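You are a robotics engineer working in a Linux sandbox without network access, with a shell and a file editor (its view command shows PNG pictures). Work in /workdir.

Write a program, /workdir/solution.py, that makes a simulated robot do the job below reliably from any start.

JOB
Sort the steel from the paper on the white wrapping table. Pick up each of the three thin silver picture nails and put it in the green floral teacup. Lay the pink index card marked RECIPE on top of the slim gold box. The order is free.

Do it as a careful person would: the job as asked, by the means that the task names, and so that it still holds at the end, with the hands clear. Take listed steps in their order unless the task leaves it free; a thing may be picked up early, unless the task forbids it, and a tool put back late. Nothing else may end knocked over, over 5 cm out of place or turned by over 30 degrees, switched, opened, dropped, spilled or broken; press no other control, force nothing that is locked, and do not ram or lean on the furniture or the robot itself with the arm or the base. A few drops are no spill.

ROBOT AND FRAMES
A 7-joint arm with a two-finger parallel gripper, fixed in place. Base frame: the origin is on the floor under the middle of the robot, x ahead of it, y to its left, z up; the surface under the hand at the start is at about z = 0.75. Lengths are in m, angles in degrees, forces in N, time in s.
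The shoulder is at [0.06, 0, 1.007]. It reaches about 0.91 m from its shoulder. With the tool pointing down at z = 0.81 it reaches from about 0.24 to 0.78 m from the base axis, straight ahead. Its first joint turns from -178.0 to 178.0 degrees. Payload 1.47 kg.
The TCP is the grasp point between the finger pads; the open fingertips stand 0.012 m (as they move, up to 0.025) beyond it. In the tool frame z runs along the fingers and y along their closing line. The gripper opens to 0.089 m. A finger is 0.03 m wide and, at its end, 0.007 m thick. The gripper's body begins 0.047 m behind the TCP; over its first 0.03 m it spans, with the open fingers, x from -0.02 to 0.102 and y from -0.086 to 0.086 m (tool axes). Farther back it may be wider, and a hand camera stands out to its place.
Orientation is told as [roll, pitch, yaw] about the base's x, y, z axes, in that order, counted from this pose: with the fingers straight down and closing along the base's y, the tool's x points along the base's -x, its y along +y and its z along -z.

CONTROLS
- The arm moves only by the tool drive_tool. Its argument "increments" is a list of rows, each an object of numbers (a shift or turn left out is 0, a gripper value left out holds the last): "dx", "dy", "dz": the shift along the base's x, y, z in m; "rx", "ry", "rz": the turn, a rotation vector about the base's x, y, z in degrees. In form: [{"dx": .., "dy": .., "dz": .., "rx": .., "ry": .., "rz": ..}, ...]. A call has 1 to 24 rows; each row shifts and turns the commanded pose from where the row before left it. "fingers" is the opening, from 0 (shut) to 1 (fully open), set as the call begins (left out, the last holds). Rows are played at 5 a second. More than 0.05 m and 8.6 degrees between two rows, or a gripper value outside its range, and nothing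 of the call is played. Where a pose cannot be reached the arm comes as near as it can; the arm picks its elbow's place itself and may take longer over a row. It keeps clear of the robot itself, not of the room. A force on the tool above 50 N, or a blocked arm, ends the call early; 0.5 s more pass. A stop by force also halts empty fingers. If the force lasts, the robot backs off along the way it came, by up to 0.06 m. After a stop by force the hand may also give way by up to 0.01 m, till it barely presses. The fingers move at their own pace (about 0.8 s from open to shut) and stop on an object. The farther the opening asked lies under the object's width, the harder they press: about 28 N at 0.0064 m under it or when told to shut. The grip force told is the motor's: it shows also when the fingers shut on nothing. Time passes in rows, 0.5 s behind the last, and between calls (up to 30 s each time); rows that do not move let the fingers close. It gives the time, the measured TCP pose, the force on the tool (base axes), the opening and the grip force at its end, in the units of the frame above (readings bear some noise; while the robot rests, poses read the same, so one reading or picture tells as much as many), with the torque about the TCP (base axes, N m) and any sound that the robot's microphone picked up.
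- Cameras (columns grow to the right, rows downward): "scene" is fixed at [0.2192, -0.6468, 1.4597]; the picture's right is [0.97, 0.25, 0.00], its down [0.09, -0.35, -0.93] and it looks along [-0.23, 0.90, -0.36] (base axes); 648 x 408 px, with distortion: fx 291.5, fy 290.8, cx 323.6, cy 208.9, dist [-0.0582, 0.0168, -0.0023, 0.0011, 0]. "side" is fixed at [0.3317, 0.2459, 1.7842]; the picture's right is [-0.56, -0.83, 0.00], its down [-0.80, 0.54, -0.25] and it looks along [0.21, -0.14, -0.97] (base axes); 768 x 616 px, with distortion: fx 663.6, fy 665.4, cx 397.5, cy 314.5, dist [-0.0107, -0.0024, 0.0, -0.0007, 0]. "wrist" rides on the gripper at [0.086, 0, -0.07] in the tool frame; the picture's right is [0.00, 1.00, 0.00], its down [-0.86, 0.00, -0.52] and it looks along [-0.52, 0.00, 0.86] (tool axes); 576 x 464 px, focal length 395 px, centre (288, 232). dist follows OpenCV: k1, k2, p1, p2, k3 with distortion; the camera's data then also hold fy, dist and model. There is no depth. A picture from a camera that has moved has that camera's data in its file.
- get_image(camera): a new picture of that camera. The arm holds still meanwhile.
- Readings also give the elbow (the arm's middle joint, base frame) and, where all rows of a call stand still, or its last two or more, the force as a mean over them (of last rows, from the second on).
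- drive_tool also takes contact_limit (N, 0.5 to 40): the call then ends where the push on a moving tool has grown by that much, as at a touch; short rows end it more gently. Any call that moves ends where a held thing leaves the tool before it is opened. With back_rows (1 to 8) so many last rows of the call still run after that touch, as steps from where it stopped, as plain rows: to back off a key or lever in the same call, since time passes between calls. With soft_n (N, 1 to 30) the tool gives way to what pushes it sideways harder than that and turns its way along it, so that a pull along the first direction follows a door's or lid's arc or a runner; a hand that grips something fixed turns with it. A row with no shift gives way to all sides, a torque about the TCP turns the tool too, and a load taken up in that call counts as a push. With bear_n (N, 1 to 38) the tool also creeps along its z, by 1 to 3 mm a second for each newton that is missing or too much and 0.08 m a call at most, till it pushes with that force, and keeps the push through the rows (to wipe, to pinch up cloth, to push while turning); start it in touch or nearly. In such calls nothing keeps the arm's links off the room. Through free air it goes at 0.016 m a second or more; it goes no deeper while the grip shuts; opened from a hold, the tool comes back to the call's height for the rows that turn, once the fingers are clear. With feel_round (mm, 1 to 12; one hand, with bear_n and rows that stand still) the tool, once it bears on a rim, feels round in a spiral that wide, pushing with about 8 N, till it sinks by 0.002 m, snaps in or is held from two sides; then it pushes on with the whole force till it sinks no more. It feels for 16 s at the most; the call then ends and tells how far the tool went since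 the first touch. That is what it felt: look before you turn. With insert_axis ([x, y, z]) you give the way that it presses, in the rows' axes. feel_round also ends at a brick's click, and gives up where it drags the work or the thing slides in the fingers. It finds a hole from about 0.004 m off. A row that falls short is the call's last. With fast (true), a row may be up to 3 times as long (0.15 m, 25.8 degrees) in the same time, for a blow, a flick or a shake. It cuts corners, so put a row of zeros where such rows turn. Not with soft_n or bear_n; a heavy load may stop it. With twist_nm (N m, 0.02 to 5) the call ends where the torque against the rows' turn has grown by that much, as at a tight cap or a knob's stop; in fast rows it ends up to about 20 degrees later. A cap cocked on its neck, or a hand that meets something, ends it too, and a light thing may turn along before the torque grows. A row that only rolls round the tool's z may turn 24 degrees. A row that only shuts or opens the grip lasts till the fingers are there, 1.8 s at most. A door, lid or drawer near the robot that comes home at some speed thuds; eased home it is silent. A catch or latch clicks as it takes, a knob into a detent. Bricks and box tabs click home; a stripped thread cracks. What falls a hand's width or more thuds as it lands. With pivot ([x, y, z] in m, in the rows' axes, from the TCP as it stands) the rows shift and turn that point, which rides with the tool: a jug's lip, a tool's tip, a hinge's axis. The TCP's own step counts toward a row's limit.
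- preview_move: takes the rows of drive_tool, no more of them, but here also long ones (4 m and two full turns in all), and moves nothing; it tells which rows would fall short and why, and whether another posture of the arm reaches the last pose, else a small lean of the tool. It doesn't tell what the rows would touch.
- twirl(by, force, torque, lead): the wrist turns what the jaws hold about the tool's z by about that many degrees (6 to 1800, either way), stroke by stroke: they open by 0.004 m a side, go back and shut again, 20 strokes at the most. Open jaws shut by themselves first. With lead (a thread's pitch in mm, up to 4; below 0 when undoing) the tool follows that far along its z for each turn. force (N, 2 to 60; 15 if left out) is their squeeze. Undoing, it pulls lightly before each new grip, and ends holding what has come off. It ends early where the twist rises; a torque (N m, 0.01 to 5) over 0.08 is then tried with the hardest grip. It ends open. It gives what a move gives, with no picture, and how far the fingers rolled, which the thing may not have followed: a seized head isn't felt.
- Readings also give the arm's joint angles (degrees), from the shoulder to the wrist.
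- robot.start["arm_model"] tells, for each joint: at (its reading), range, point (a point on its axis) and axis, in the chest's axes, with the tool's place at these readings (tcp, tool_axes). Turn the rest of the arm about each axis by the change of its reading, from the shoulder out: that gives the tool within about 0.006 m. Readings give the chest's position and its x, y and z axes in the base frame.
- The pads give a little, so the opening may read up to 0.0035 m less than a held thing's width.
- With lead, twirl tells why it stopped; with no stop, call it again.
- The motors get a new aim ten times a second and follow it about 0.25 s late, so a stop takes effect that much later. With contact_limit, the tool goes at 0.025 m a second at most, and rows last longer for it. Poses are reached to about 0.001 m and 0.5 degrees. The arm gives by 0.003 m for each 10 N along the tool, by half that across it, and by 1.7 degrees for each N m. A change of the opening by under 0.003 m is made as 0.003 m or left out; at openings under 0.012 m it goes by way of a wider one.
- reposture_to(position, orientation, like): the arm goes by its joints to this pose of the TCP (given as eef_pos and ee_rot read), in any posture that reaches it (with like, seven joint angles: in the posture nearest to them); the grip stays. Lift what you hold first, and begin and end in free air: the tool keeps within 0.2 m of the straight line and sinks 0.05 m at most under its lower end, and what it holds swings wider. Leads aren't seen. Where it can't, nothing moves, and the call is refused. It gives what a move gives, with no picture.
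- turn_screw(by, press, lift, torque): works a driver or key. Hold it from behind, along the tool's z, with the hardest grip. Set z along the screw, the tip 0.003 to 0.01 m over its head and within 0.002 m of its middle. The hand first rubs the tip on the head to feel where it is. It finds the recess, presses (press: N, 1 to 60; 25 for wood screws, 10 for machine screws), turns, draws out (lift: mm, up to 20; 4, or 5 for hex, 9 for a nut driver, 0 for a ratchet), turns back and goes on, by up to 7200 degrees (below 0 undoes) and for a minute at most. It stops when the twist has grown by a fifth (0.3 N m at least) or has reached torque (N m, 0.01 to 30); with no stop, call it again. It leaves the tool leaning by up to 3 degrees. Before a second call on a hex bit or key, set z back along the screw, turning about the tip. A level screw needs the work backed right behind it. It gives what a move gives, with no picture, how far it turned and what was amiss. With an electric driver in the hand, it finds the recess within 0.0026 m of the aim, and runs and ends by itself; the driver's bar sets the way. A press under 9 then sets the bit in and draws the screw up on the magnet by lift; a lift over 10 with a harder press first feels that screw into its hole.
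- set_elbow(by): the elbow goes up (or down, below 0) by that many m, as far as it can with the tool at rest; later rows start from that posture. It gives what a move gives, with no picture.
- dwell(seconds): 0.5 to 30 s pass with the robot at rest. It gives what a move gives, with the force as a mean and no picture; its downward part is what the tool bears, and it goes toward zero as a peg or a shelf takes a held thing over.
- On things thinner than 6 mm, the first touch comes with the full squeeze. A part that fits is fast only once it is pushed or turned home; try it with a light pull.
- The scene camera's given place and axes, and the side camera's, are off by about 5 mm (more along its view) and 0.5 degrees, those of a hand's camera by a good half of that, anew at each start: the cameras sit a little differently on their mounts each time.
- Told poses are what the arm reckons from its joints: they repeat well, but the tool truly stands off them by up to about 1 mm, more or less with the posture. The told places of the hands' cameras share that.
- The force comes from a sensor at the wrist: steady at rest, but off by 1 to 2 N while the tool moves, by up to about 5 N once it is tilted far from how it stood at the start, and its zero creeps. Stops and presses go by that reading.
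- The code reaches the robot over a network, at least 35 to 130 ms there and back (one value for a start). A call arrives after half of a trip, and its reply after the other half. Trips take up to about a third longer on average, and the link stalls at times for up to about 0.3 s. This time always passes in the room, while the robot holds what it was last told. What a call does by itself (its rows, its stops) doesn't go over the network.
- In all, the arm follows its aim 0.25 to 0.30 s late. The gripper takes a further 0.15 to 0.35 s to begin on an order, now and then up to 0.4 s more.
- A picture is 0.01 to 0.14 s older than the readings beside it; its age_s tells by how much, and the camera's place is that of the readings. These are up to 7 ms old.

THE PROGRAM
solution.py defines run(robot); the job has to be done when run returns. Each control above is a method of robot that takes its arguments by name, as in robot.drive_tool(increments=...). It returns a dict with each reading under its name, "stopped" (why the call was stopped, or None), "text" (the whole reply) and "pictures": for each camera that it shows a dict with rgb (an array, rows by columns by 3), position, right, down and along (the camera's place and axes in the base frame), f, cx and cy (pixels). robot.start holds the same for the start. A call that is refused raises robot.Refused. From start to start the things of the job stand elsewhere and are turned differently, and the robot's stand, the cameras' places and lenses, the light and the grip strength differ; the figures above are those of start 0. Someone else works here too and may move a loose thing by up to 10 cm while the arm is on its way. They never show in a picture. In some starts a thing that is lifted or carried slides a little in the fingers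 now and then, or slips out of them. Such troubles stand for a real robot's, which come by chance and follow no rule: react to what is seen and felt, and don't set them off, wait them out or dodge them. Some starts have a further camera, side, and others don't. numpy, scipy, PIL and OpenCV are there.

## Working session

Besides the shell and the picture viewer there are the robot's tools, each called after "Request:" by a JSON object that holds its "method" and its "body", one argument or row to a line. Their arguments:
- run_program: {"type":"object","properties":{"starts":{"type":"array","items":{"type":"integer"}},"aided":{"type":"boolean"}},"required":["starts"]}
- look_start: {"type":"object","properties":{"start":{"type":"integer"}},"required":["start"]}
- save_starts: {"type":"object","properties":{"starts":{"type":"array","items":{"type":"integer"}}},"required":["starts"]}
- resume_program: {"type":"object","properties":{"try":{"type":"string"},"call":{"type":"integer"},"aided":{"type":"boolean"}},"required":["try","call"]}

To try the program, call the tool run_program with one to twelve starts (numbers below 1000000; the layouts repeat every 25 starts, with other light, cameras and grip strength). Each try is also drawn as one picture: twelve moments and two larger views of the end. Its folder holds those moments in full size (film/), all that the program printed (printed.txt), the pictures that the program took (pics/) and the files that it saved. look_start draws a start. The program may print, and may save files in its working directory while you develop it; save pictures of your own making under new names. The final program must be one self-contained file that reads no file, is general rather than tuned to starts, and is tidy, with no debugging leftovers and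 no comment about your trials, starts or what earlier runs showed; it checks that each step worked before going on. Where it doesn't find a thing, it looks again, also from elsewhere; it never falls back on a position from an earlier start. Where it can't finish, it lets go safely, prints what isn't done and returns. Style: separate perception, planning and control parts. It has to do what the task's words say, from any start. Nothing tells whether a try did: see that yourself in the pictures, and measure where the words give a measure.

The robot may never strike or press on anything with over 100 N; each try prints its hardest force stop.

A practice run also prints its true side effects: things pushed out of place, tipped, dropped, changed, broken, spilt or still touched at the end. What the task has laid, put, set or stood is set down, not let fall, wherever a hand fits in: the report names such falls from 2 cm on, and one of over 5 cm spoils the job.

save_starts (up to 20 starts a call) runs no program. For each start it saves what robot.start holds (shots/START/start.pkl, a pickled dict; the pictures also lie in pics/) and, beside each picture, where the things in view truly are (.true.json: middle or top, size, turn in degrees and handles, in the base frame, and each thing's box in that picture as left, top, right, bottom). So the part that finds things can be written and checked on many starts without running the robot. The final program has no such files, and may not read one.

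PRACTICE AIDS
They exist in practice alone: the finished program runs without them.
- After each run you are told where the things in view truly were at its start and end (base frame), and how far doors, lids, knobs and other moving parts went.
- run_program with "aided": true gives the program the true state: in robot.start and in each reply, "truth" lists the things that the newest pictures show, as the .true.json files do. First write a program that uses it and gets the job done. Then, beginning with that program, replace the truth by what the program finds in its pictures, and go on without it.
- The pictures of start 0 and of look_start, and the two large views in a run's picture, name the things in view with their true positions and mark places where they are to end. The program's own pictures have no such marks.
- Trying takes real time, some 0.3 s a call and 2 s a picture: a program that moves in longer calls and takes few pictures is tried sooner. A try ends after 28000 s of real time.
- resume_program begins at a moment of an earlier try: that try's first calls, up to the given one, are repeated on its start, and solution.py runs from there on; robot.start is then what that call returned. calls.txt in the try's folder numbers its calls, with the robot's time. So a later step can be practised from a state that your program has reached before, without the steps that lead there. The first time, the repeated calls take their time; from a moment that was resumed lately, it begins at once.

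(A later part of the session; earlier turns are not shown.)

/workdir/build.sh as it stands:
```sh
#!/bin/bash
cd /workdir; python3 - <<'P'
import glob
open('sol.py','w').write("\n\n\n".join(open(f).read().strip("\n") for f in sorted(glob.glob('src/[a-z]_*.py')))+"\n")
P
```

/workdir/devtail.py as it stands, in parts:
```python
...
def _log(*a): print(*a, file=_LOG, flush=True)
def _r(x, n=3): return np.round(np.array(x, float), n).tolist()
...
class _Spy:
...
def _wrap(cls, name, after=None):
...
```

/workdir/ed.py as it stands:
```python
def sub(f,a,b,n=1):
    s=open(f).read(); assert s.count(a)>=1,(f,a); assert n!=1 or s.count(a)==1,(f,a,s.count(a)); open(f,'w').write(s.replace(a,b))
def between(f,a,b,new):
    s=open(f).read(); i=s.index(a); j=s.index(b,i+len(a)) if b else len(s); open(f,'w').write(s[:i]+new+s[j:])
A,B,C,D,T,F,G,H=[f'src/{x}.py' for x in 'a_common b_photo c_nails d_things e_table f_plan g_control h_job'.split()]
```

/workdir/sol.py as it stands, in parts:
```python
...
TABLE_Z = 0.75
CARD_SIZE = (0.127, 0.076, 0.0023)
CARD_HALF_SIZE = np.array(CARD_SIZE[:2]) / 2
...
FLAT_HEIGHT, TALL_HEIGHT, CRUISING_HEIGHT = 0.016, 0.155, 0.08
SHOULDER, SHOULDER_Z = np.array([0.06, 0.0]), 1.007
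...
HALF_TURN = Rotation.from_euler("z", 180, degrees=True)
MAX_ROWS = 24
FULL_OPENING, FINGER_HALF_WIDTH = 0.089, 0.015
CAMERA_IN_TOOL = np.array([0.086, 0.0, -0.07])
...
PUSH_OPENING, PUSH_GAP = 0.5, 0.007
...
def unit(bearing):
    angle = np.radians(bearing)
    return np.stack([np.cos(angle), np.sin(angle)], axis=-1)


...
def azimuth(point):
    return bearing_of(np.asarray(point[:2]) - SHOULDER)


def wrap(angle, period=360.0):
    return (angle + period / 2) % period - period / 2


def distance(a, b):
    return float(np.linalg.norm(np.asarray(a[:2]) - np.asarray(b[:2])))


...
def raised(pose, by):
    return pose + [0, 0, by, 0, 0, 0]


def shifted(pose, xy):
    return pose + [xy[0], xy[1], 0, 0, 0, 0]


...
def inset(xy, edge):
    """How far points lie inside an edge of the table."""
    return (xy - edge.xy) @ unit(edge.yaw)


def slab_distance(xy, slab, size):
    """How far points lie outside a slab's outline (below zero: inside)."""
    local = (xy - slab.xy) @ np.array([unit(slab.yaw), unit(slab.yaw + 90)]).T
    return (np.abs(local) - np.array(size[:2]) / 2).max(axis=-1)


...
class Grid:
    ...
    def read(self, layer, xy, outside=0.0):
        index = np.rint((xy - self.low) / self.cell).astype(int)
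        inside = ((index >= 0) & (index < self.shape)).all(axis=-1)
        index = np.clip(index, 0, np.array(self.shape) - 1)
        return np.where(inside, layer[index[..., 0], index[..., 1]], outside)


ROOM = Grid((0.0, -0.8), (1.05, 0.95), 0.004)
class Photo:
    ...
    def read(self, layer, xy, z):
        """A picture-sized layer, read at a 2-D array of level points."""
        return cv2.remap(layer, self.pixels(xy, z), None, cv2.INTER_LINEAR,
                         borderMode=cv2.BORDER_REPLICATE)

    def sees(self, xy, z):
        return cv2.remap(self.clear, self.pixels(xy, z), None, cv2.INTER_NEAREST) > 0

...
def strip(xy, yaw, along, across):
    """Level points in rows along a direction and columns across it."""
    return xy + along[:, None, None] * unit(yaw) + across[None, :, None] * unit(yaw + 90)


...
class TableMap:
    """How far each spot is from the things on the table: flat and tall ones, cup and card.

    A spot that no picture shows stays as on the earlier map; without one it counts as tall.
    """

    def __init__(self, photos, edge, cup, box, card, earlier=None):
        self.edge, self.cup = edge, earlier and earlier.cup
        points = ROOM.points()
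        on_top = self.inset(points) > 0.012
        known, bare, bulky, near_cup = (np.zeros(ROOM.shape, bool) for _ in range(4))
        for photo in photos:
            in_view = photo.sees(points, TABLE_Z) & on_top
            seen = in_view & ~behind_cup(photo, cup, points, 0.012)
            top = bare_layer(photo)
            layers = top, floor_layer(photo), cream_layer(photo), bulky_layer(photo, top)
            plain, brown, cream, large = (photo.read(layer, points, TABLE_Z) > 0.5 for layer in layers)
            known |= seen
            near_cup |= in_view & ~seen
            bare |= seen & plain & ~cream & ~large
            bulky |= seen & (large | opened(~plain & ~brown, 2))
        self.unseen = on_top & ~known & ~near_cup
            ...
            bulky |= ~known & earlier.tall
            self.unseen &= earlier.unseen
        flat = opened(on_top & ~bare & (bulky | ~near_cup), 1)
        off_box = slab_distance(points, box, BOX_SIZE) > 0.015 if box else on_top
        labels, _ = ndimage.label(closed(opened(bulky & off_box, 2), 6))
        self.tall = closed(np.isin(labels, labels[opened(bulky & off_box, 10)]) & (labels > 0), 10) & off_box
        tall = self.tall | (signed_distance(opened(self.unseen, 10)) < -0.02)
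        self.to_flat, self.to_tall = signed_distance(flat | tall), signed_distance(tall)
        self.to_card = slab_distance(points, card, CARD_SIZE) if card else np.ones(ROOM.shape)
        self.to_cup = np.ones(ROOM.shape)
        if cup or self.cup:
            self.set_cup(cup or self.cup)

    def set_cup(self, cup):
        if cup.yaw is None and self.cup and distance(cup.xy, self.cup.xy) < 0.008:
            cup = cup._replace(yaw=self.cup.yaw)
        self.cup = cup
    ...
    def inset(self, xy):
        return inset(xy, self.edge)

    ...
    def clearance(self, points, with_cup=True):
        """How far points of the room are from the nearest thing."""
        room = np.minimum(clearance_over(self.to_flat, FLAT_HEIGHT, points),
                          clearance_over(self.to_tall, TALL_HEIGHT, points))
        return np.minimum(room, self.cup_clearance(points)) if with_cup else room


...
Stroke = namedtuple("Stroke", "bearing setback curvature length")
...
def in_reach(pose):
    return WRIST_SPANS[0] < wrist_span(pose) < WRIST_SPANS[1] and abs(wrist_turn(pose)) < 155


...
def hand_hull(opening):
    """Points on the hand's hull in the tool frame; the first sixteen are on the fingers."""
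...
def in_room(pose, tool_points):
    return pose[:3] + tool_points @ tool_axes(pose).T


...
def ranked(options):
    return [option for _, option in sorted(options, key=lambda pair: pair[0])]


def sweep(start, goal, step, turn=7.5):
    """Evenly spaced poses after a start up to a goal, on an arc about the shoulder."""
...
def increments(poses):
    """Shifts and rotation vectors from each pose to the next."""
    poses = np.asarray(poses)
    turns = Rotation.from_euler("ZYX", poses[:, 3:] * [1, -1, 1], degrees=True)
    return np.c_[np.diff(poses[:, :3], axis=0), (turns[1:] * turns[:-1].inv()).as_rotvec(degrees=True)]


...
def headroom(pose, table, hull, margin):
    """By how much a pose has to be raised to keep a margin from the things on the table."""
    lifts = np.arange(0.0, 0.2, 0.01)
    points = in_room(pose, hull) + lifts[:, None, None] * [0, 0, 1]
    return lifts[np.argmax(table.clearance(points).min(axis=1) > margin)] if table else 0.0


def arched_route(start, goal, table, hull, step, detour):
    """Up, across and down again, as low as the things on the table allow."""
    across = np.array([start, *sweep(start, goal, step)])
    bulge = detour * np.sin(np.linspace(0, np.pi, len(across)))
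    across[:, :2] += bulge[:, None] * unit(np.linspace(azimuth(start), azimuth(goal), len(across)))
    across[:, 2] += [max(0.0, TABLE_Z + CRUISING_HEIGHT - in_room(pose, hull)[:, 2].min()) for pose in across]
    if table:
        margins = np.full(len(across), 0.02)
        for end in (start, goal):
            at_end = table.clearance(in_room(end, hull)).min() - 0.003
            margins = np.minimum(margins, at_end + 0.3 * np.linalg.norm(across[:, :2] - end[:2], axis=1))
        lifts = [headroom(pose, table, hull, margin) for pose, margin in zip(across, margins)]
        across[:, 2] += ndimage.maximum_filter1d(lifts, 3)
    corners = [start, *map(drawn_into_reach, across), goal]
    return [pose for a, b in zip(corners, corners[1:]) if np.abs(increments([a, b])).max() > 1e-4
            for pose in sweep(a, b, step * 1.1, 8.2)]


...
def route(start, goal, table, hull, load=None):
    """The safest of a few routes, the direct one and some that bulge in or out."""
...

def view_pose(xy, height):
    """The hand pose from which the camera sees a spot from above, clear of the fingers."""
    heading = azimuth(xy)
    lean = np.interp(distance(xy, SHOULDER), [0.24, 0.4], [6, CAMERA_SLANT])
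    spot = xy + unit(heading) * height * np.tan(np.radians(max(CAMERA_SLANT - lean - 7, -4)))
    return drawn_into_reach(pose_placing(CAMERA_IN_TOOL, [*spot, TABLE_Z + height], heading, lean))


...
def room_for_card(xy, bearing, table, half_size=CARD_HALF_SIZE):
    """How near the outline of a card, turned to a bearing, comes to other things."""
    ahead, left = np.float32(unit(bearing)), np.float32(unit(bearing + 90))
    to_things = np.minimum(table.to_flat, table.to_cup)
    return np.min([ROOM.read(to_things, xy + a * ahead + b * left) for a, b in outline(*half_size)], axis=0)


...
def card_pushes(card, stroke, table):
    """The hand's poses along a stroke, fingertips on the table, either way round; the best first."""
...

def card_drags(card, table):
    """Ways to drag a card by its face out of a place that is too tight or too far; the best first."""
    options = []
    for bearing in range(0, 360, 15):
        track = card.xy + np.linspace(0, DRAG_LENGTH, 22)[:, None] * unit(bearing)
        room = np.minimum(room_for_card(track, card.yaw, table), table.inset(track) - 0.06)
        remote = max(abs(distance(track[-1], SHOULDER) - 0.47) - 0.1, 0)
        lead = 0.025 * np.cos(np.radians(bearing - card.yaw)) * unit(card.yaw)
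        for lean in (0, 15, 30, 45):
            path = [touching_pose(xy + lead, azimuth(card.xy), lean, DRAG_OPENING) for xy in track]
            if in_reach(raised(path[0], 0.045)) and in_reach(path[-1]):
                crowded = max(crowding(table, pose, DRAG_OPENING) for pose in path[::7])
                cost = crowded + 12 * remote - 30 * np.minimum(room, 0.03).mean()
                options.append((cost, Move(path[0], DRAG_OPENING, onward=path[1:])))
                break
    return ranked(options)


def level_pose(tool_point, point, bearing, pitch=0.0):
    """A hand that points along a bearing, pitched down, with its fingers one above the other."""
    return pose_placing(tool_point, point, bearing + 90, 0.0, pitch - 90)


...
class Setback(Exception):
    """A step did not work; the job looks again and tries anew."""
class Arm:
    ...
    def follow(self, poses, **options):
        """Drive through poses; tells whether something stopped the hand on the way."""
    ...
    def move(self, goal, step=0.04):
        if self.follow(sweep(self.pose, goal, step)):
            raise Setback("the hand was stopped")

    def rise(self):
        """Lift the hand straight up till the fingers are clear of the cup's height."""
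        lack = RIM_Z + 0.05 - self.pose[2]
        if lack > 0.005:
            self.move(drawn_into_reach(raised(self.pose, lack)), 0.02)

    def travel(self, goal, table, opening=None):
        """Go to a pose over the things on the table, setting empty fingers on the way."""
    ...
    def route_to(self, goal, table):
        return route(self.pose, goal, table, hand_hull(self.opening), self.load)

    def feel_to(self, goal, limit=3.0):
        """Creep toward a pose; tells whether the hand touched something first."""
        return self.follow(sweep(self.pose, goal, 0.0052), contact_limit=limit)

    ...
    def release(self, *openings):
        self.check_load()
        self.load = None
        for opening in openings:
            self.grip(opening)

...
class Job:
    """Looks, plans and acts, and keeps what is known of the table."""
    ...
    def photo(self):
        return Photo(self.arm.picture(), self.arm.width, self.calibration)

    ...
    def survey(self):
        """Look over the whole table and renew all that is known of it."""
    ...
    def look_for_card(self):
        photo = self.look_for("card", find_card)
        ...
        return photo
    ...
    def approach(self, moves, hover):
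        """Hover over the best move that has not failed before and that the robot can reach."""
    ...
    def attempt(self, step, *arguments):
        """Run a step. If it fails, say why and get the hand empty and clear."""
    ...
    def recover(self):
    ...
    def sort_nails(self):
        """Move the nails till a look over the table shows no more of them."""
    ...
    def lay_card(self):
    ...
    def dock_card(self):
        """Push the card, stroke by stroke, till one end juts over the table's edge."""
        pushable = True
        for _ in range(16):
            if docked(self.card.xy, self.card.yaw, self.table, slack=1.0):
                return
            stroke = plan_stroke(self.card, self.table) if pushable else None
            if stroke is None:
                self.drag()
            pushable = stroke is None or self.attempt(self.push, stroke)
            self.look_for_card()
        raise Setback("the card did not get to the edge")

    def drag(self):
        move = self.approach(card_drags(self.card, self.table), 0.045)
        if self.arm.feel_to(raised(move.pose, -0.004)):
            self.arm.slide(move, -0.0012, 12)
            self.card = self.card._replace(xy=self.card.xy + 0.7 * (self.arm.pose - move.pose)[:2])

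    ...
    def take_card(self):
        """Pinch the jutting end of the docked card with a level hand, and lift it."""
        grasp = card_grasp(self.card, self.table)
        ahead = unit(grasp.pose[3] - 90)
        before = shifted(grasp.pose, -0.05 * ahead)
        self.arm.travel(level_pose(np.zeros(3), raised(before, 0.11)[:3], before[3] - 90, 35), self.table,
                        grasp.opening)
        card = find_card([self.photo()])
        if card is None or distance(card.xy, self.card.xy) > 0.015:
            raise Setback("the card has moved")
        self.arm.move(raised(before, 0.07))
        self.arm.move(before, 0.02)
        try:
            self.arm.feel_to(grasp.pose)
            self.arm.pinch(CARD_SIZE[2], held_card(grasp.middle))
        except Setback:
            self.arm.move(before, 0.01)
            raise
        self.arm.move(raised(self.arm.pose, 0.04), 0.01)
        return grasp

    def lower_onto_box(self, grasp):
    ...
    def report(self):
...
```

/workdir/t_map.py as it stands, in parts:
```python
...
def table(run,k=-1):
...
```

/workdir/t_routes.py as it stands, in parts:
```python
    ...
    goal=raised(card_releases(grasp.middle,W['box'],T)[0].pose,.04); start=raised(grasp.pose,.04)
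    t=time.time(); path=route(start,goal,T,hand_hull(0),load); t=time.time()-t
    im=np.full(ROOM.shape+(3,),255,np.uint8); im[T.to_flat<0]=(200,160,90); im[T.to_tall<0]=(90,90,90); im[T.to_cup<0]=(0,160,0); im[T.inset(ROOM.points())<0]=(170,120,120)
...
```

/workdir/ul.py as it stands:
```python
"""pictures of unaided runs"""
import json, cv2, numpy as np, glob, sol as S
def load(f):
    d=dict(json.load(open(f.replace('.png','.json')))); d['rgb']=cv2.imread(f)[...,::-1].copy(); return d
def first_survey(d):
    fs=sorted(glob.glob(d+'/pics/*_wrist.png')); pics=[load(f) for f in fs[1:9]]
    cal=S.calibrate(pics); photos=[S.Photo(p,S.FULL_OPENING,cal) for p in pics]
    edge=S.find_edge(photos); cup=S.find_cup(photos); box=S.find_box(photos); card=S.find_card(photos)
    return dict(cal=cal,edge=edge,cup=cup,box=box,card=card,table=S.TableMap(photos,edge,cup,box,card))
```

```bash
cd /workdir && python3 - <<'EOF'
from ed import *
between(F,'def arched_route(','def view_pose(','''def arched_route(across, table, hull, step):
    """Up, along a way and down again, as low as the things on the table allow."""
    start, goal, across = across[0], across[-1], across.copy()
    across[:, 2] += [max(0.0, TABLE_Z + CRUISING_HEIGHT - in_room(pose, hull)[:, 2].min()) for pose in across]
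    if table:
        margins = np.full(len(across), 0.02)
        for end in (start, goal):
            at_end = table.clearance(in_room(end, hull)).min() - 0.003
            margins = np.minimum(margins, at_end + 0.3 * np.linalg.norm(across[:, :2] - end[:2], axis=1))
        lifts = [headroom(pose, table, hull, margin) for pose, margin in zip(across, margins)]
        across[:, 2] += ndimage.maximum_filter1d(lifts, 3)
    corners = [start, *map(drawn_into_reach, across), goal]
    return [pose for a, b in zip(corners, corners[1:]) if np.abs(increments([a, b])).max() > 1e-4
            for pose in sweep(a, b, step * 1.1, 8.2)]


def empty_route(start, goal, table, hull):
    """The direct route or one that bulges inward, whichever keeps lowest and off the tall things."""
    direct = np.array([start, *sweep(start, goal, EMPTY_STEP)])
    if table is None:
        return arched_route(direct, table, hull, EMPTY_STEP)
    bulge = np.zeros_like(direct)
    bulge[:, :2] = unit(np.linspace(azimuth(start), azimuth(goal), len(direct)))
    bulge *= np.sin(np.linspace(0, np.pi, len(direct)))[:, None]
    options = []
    for detour in np.array([0, 0.12, 0.25]) * distance(start, goal):
        path = [start, *arched_route(direct - detour * bulge, table, hull, EMPTY_STEP)]
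        gaps = np.array([ROOM.read(table.to_tall, in_room(pose, hull)[:, :2]).min() for pose in path])
        cost = 30 * np.clip(0.04 - gaps, 0, 0.08).sum() + 20 * max(pose[2] for pose in path) + 0.3 * detour
        options.append((cost, path[1:]))
    return ranked(options)[0]


def loaded_route(start, goal, table, hull, load):
    """A route that bends so that the load stays over the clear top, where a fall does least harm."""
    direct = np.array([start, *sweep(start, goal, LOADED_STEP)])
    chord = (goal - start)[:2]
    humps = stats.binom.pmf([[1], [2], [3]], 4, np.linspace(0, 1, len(direct)))
    bends = np.array(list(itertools.product(np.linspace(-0.75, 0.75, 13), repeat=3))) @ humps
    shifts = bends[..., None] * [-chord[1], chord[0]]

    def nearness(distances, tool_points):
        points = np.array([in_room(pose, tool_points)[:, :2] for pose in direct]) + shifts[:, :, None]
        return np.clip(1 - ROOM.read(distances, points).min(axis=-1) / 0.04, 0, 1.2)

    offsets = direct[:, :2] + shifts - SHOULDER
    radii, azimuths = np.linalg.norm(offsets, axis=-1), np.arctan2(offsets[..., 1], offsets[..., 0])
    strain = (20 * np.abs(radii - np.clip(radii, min(0.3, *radii[0, [0, -1]]), max(0.6, *radii[0, [0, -1]])))
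              + 5 * (np.abs(wrap(direct[:, 3] - np.degrees(azimuths))) > 160))
    risk = (strain + 3 * nearness(table.to_tall, hull[::3]) + 3 * nearness(table.to_cup, load)
            + 2 * nearness(table.inset(ROOM.points()), load)
            + nearness(np.minimum(table.to_flat, table.to_card), load))
    costs = (np.linalg.norm(np.gradient(offsets, axis=1), axis=-1) * (0.3 + risk)).sum(axis=1)
    direct[:, :2] += shifts[np.argmin(costs)]
    return arched_route(direct, table, np.vstack([hull, load]), LOADED_STEP)


''')
sub(A,"MAX_ROWS = 24\n","MAX_ROWS, EMPTY_STEP, LOADED_STEP = 24, 0.044, 0.03\n")
sub(G,"""        return route(self.pose, goal, table, hand_hull(self.opening), self.load)
""","""        if self.load is None:
            return empty_route(self.pose, goal, table, hand_hull(self.opening))
        return loaded_route(self.pose, goal, table, hand_hull(self.opening), self.load)
""")
sub(T,"""        self.to_card = slab_distance(points, card, CARD_SIZE) if card else np.ones(ROOM.shape)
        self.to_cup = np.ones(ROOM.shape)
        if cup or self.cup:
            self.set_cup(cup or self.cup)
""","""        self.to_cup = np.ones(ROOM.shape)
        if cup or self.cup:
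            self.set_cup(cup or self.cup)

    def set_card(self, card):
        self.to_card = slab_distance(ROOM.points(), card, CARD_SIZE) if card else np.ones(ROOM.shape)
""")
sub(T,"""        self.edge, self.cup = edge, earlier and earlier.cup
        points = ROOM.points()
        on_top = self.inset(points) > 0.012
""","""        self.edge, self.cup = edge, earlier and earlier.cup
        self.set_card(card)
        points = ROOM.points()
        on_top = self.inset(points) > 0.012
        hidden = (self.to_card < 0.008) & (earlier is not None)
""")
sub(T,"in_view = photo.sees(points, TABLE_Z) & on_top\n","in_view = photo.sees(points, TABLE_Z) & on_top & ~hidden\n")
sub(T,"A spot that no picture shows stays as on the earlier map; without one it counts as tall.",
      "A spot that no picture shows, or that the card hides, stays as on the earlier map.\n    A spot that was never seen counts as tall.")
sub(H,"""        self.arm.move(raised(self.arm.pose, 0.04), 0.01)
        return grasp
""","""        self.table.set_card(None)
        self.arm.move(raised(self.arm.pose, 0.04), 0.01)
        return grasp
""")
EOF
./build.sh; sed -i 's/path=route(start/path=loaded_route(start/' t_routes.py; python3 t_routes.py
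```

```text
0 0.0 0.66 32 0.3 0 0.89 | 1 0.0 0.74 33 0.3 0 0.89 | 2 0.02 0.73 38 0.2 0 0.99 | 3 0.0 0.6 35 0.2 0 0.99 | 4 0.0 0.69 40 0.3 0 0.99 | 5 0.12 0.67 32 0.3 0 0.89 | 6 0.0 0.7 40 0.3 0 0.99 | 7 0.0 0.82 44 0.3 0 0.99 | 8 0.0 0.7 40 0.3 0 0.99 | 9 0.03 0.73 39 0.3 0 0.99 | 10 0.0 0.62 30 0.2 0 0.89 | 11 0.0 0.69 38 0.3 0 0.99 | 12 0.0 0.7 40 0.3 0 0.99 | 13 0.0 0.71 40 0.3 0 0.99 | 14 0.0 0.7 40 0.3 0 0.99 | 15 0.15 0.64 36 0.2 0 0.99 | 16 0.02 0.66 37 0.3 0 0.99 | 17 0.0 0.66 32 0.3 0 0.89 | 18 0.12 0.97 47 0.4 0 0.89 | 19 0.0 0.63 31 0.2 0 0.89 | 20 0.03 0.69 36 0.3 0 0.99 | 21 0.0 0.65 37 0.3 0 0.99 | 22 0.0 0.65 32 0.3 0 0.89 | 23 0.23 0.7 38 0.3 0 0.99 | 24 0.18 0.7 38 0.3 0 0.99 | 
share [ 0.90144151 17.40626814]
```

View /workdir/view/b.png

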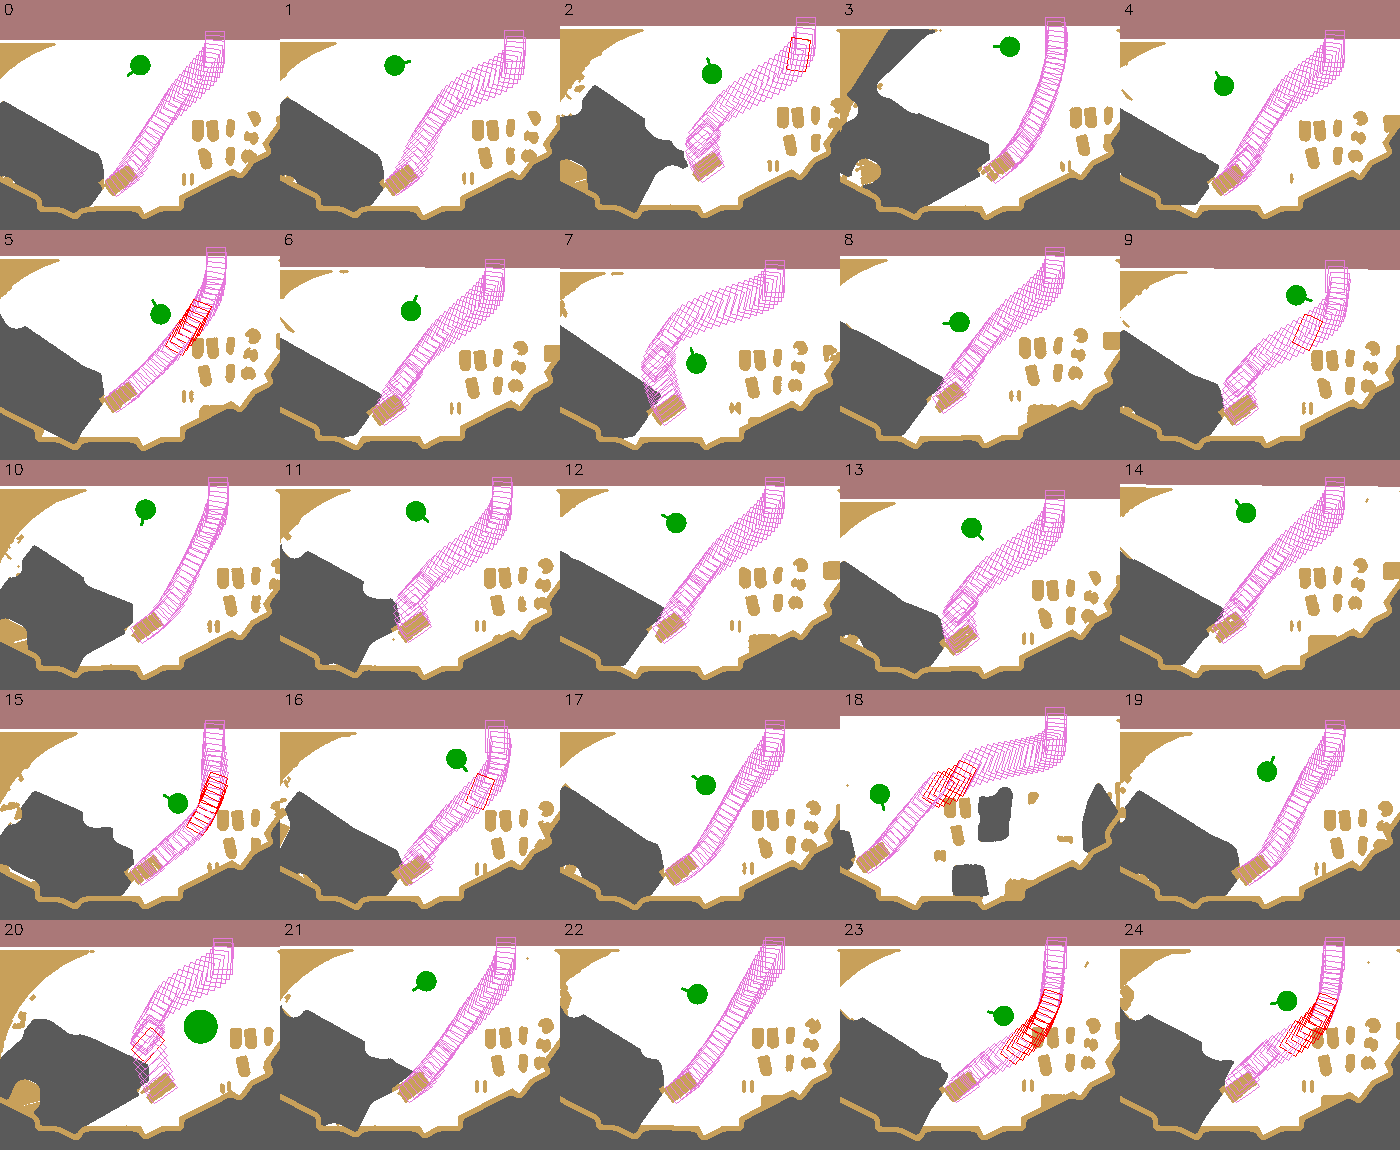

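```bash
cd /workdir && python3 - <<'EOF'
from ed import *
sub(F,"/ 0.04, 0, 1.2)","/ 0.04, 0, 2)")
sub(F,"""    risk = (strain + 3 * nearness(table.to_tall, hull[::3]) + 3 * nearness(table.to_cup, load)
            + 2 * nearness(table.inset(ROOM.points()), load)
""","""    risk = (strain + 8 * nearness(table.to_tall, np.vstack([hull[::3], load]))
            + 3 * nearness(table.to_cup, load) + 2 * nearness(table.inset(ROOM.points()), load)
""")
EOF
./build.sh; python3 t_routes.py
```

```text
0 0.0 0.68 32 0.4 0 0.89 | 1 0.0 0.73 33 0.4 0 0.89 | 2 0.05 0.68 30 0.3 0 0.89 | 3 0.0 0.61 30 0.3 0 0.89 | 4 0.0 0.71 35 0.3 0 0.89 | 5 0.12 0.67 32 0.3 0 0.89 | 6 0.0 0.74 35 0.4 0 0.89 | 7 0.22 0.72 35 0.4 0 0.89 | 8 0.0 0.74 35 0.4 0 0.89 | 9 0.07 0.68 32 0.4 0 0.89 | 10 0.0 0.62 30 0.3 0 0.89 | 11 0.0 0.66 31 0.4 0 0.89 | 12 0.0 0.74 35 0.5 0 0.89 | 13 0.0 0.67 32 0.4 0 0.89 | 14 0.0 0.74 35 0.4 0 0.89 | 15 0.17 0.66 32 0.3 0 0.89 | 16 0.02 0.64 37 0.4 0 0.99 | 17 0.0 0.68 33 0.3 0 0.89 | 18 0.12 0.97 47 0.5 0 0.89 | 19 0.0 0.67 33 0.3 0 0.89 | 20 0.23 0.73 36 0.3 0 0.89 | 21 0.0 0.7 33 0.3 0 0.89 | 22 0.0 0.65 32 0.3 0 0.89 | 23 0.23 0.71 34 0.4 0 0.89 | 24 0.2 0.68 32 0.4 0 0.89 | 
share [ 1.43385626 17.47472922]
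```

View /workdir/view/b.png

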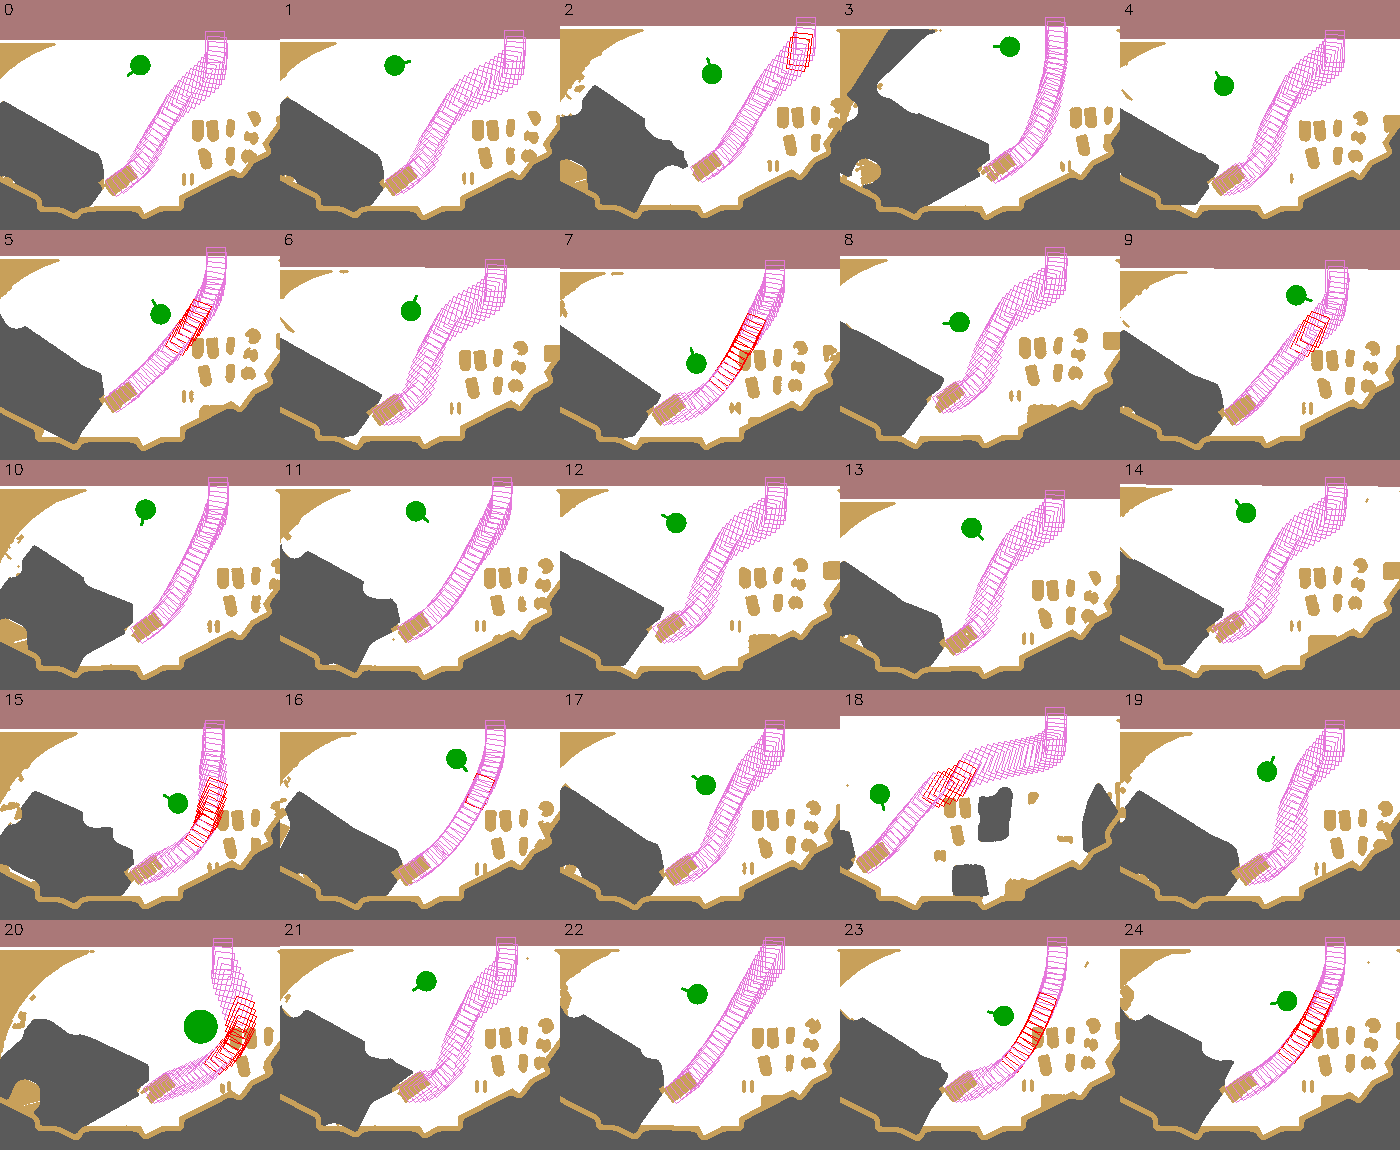

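```bash
cd /workdir && python3 - <<'EOF'
from ed import *
sub(F,'def card_drags(card, table):','''def spots_under(card, table):
    """Where flat things lie under the card, the middles of those things first."""
    points = ROOM.points()
    under = (table.to_flat < 0) & (slab_distance(points, card, CARD_SIZE) < -0.004)
    return points[under][np.argsort(table.to_flat[under])]


def pushes_off(card, spots, table):
    """Straight pushes that take the card off what it lies on; first those that meet least else."""
    options = []
    for side in range(4):
        bearing = card.yaw + 90 * side
        setback, half_width = CARD_HALF_SIZE[::-1 if side % 2 else 1]
        length = setback + ((spots - card.xy) @ unit(bearing)).max() + 0.012
        lane = strip(card.xy, bearing, setback + np.linspace(0, length, 20), np.linspace(-1, 1, 20) * half_width)
        in_way = [ROOM.read(layer, lane) < 0 for layer in (table.to_flat, table.to_tall, table.to_cup)]
        cost = length * (1 + 20 * np.sum([*in_way, table.inset(lane) < 0], axis=0).mean())
        for move in card_pushes(card, Stroke(bearing, setback, 0.0, length), table)[:1]:
            if in_reach(raised(move.pose, 0.04)) and in_reach(move.onward[-1]):
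                options.append((cost, move))
    return ranked(options)


def probing_pose(move, spot, card):
    """A pose like that of a push, with one fingertip on a spot and the other toward the card's middle."""
    left = unit(move.pose[3] + 90)
    to_finger = np.copysign(PUSH_OPENING * FULL_OPENING / 2 + 0.003, (spot - card.xy) @ left) * left
    return np.r_[spot - to_finger, move.pose[2:]]


def card_drags(card, table):''')
sub(H,'''        pushable = True
        for _ in range(16):
''','''        self.free_card()
        pushable = True
        for _ in range(16):
''')
sub(H,'''    def drag(self):
''','''    def free_card(self):
        """Get the card off things that it has fallen on, and see where they lie afterwards."""
        for _ in range(4):
            spots = spots_under(self.card, self.table)
            if len(spots) < 4:
                return
            self.attempt(self.push_off, spots)
            self.survey()
            self.look_for_card()

    def push_off(self, spots):
        """Feel how high the card lies, and push it with the fingertips just over what is under it."""
        move = self.approach(pushes_off(self.card, spots, self.table), 0.04)
        self.failed_poses.append(move.pose)
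        probe = probing_pose(move, spots[0], self.card)
        self.arm.move(raised(probe, 0.04), 0.02)
        self.arm.feel_to(raised(probe, -0.004), 1.5)
        height = self.arm.pose[2] - probe[2] - CARD_SIZE[2] / 2
        for pose in (probe, move.pose):
            self.arm.move(raised(pose, height + 0.015), 0.02)
        if self.arm.feel_to(raised(move.pose, height), 1.5):
            raise Setback("something lies behind the card")
        self.arm.follow([raised(pose, height) for pose in move.onward], contact_limit=4)
        self.arm.rise()

    def drag(self):
''')
EOF
./build.sh; python3 lint.py
cat > devdrop.py <<'EOF'

# ---- dev harness: put the card on the tags once, then recover as usual ----
_wrap(Job, "push_off"); _wrap(Job, "free_card")
def _flat_truth(job, tag):
    r = job.arm.robot.r
    seen = {}
    for cam in ("scene", "side"):
        try: T = r.get_image(camera=cam).get("truth") or []
        except r.Refused: continue
        for t in T:
            if "centre" in t and any(w in t["name"] for w in ("tag", "fob", "badge", "sleeve", "index")):
                seen[(t["name"], tuple(t["centre"]))] = (t["name"][-5:], t["centre"], t.get("yaw"), t.get("tilt"))
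    _log("FLAT", tag, sorted(seen.values()))
def run(robot):
    job = Job(_Spy(robot)); job.attempt(job.arm.face_outward); job.attempt(job.survey)
    job.sort_nails()
    rng = np.random.default_rng(int(abs(job.card.xy[0]) * 1e6) % 100000)
    job.look_for_card(); job.dock_card(); grasp = job.take_card()
    corner = job.box.xy + [-0.195, 0.307]
    while True:
        spot = corner + rng.uniform([-0.08, -0.06], [0.07, 0.09]); bearing = rng.uniform(-50, -10)
        if room_for_card(spot, bearing, job.table) < 0 and ROOM.read(job.table.to_cup, spot) > 0.11: break
    job.arm.travel(level_pose(grasp.middle, [*spot, TABLE_Z + 0.075], bearing, 15), job.table)
    _flat_truth(job, "before")
    job.arm.release(1.0); job.arm.move(shifted(raised(job.arm.pose, 0.0), -0.07 * unit(bearing)), 0.01); job.arm.rise()
    _flat_truth(job, "dropped"); _log("DROP", _r(spot), bearing)
    free = Job.free_card
    def logged(self):
        free(self); _flat_truth(job, "freed")
    Job.free_card = logged
    job.lay_card(); job.recover(); job.report(); _flat_truth(job, "end"); _pk.dump(tuple(job.calibration), open("cal.pkl", "wb"))
EOF
cat sol.py devtail.py devdrop.py > solution.py; python3 -c "import ast;ast.parse(open('/workdir/solution.py').read())"
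```

```text
lines 1578 over110 1
991 113         lane = strip(card.xy, bearing, setback + np.linspace(0, length, 20), np.linspace(-1, 1, 20) * half_width)
[]
```

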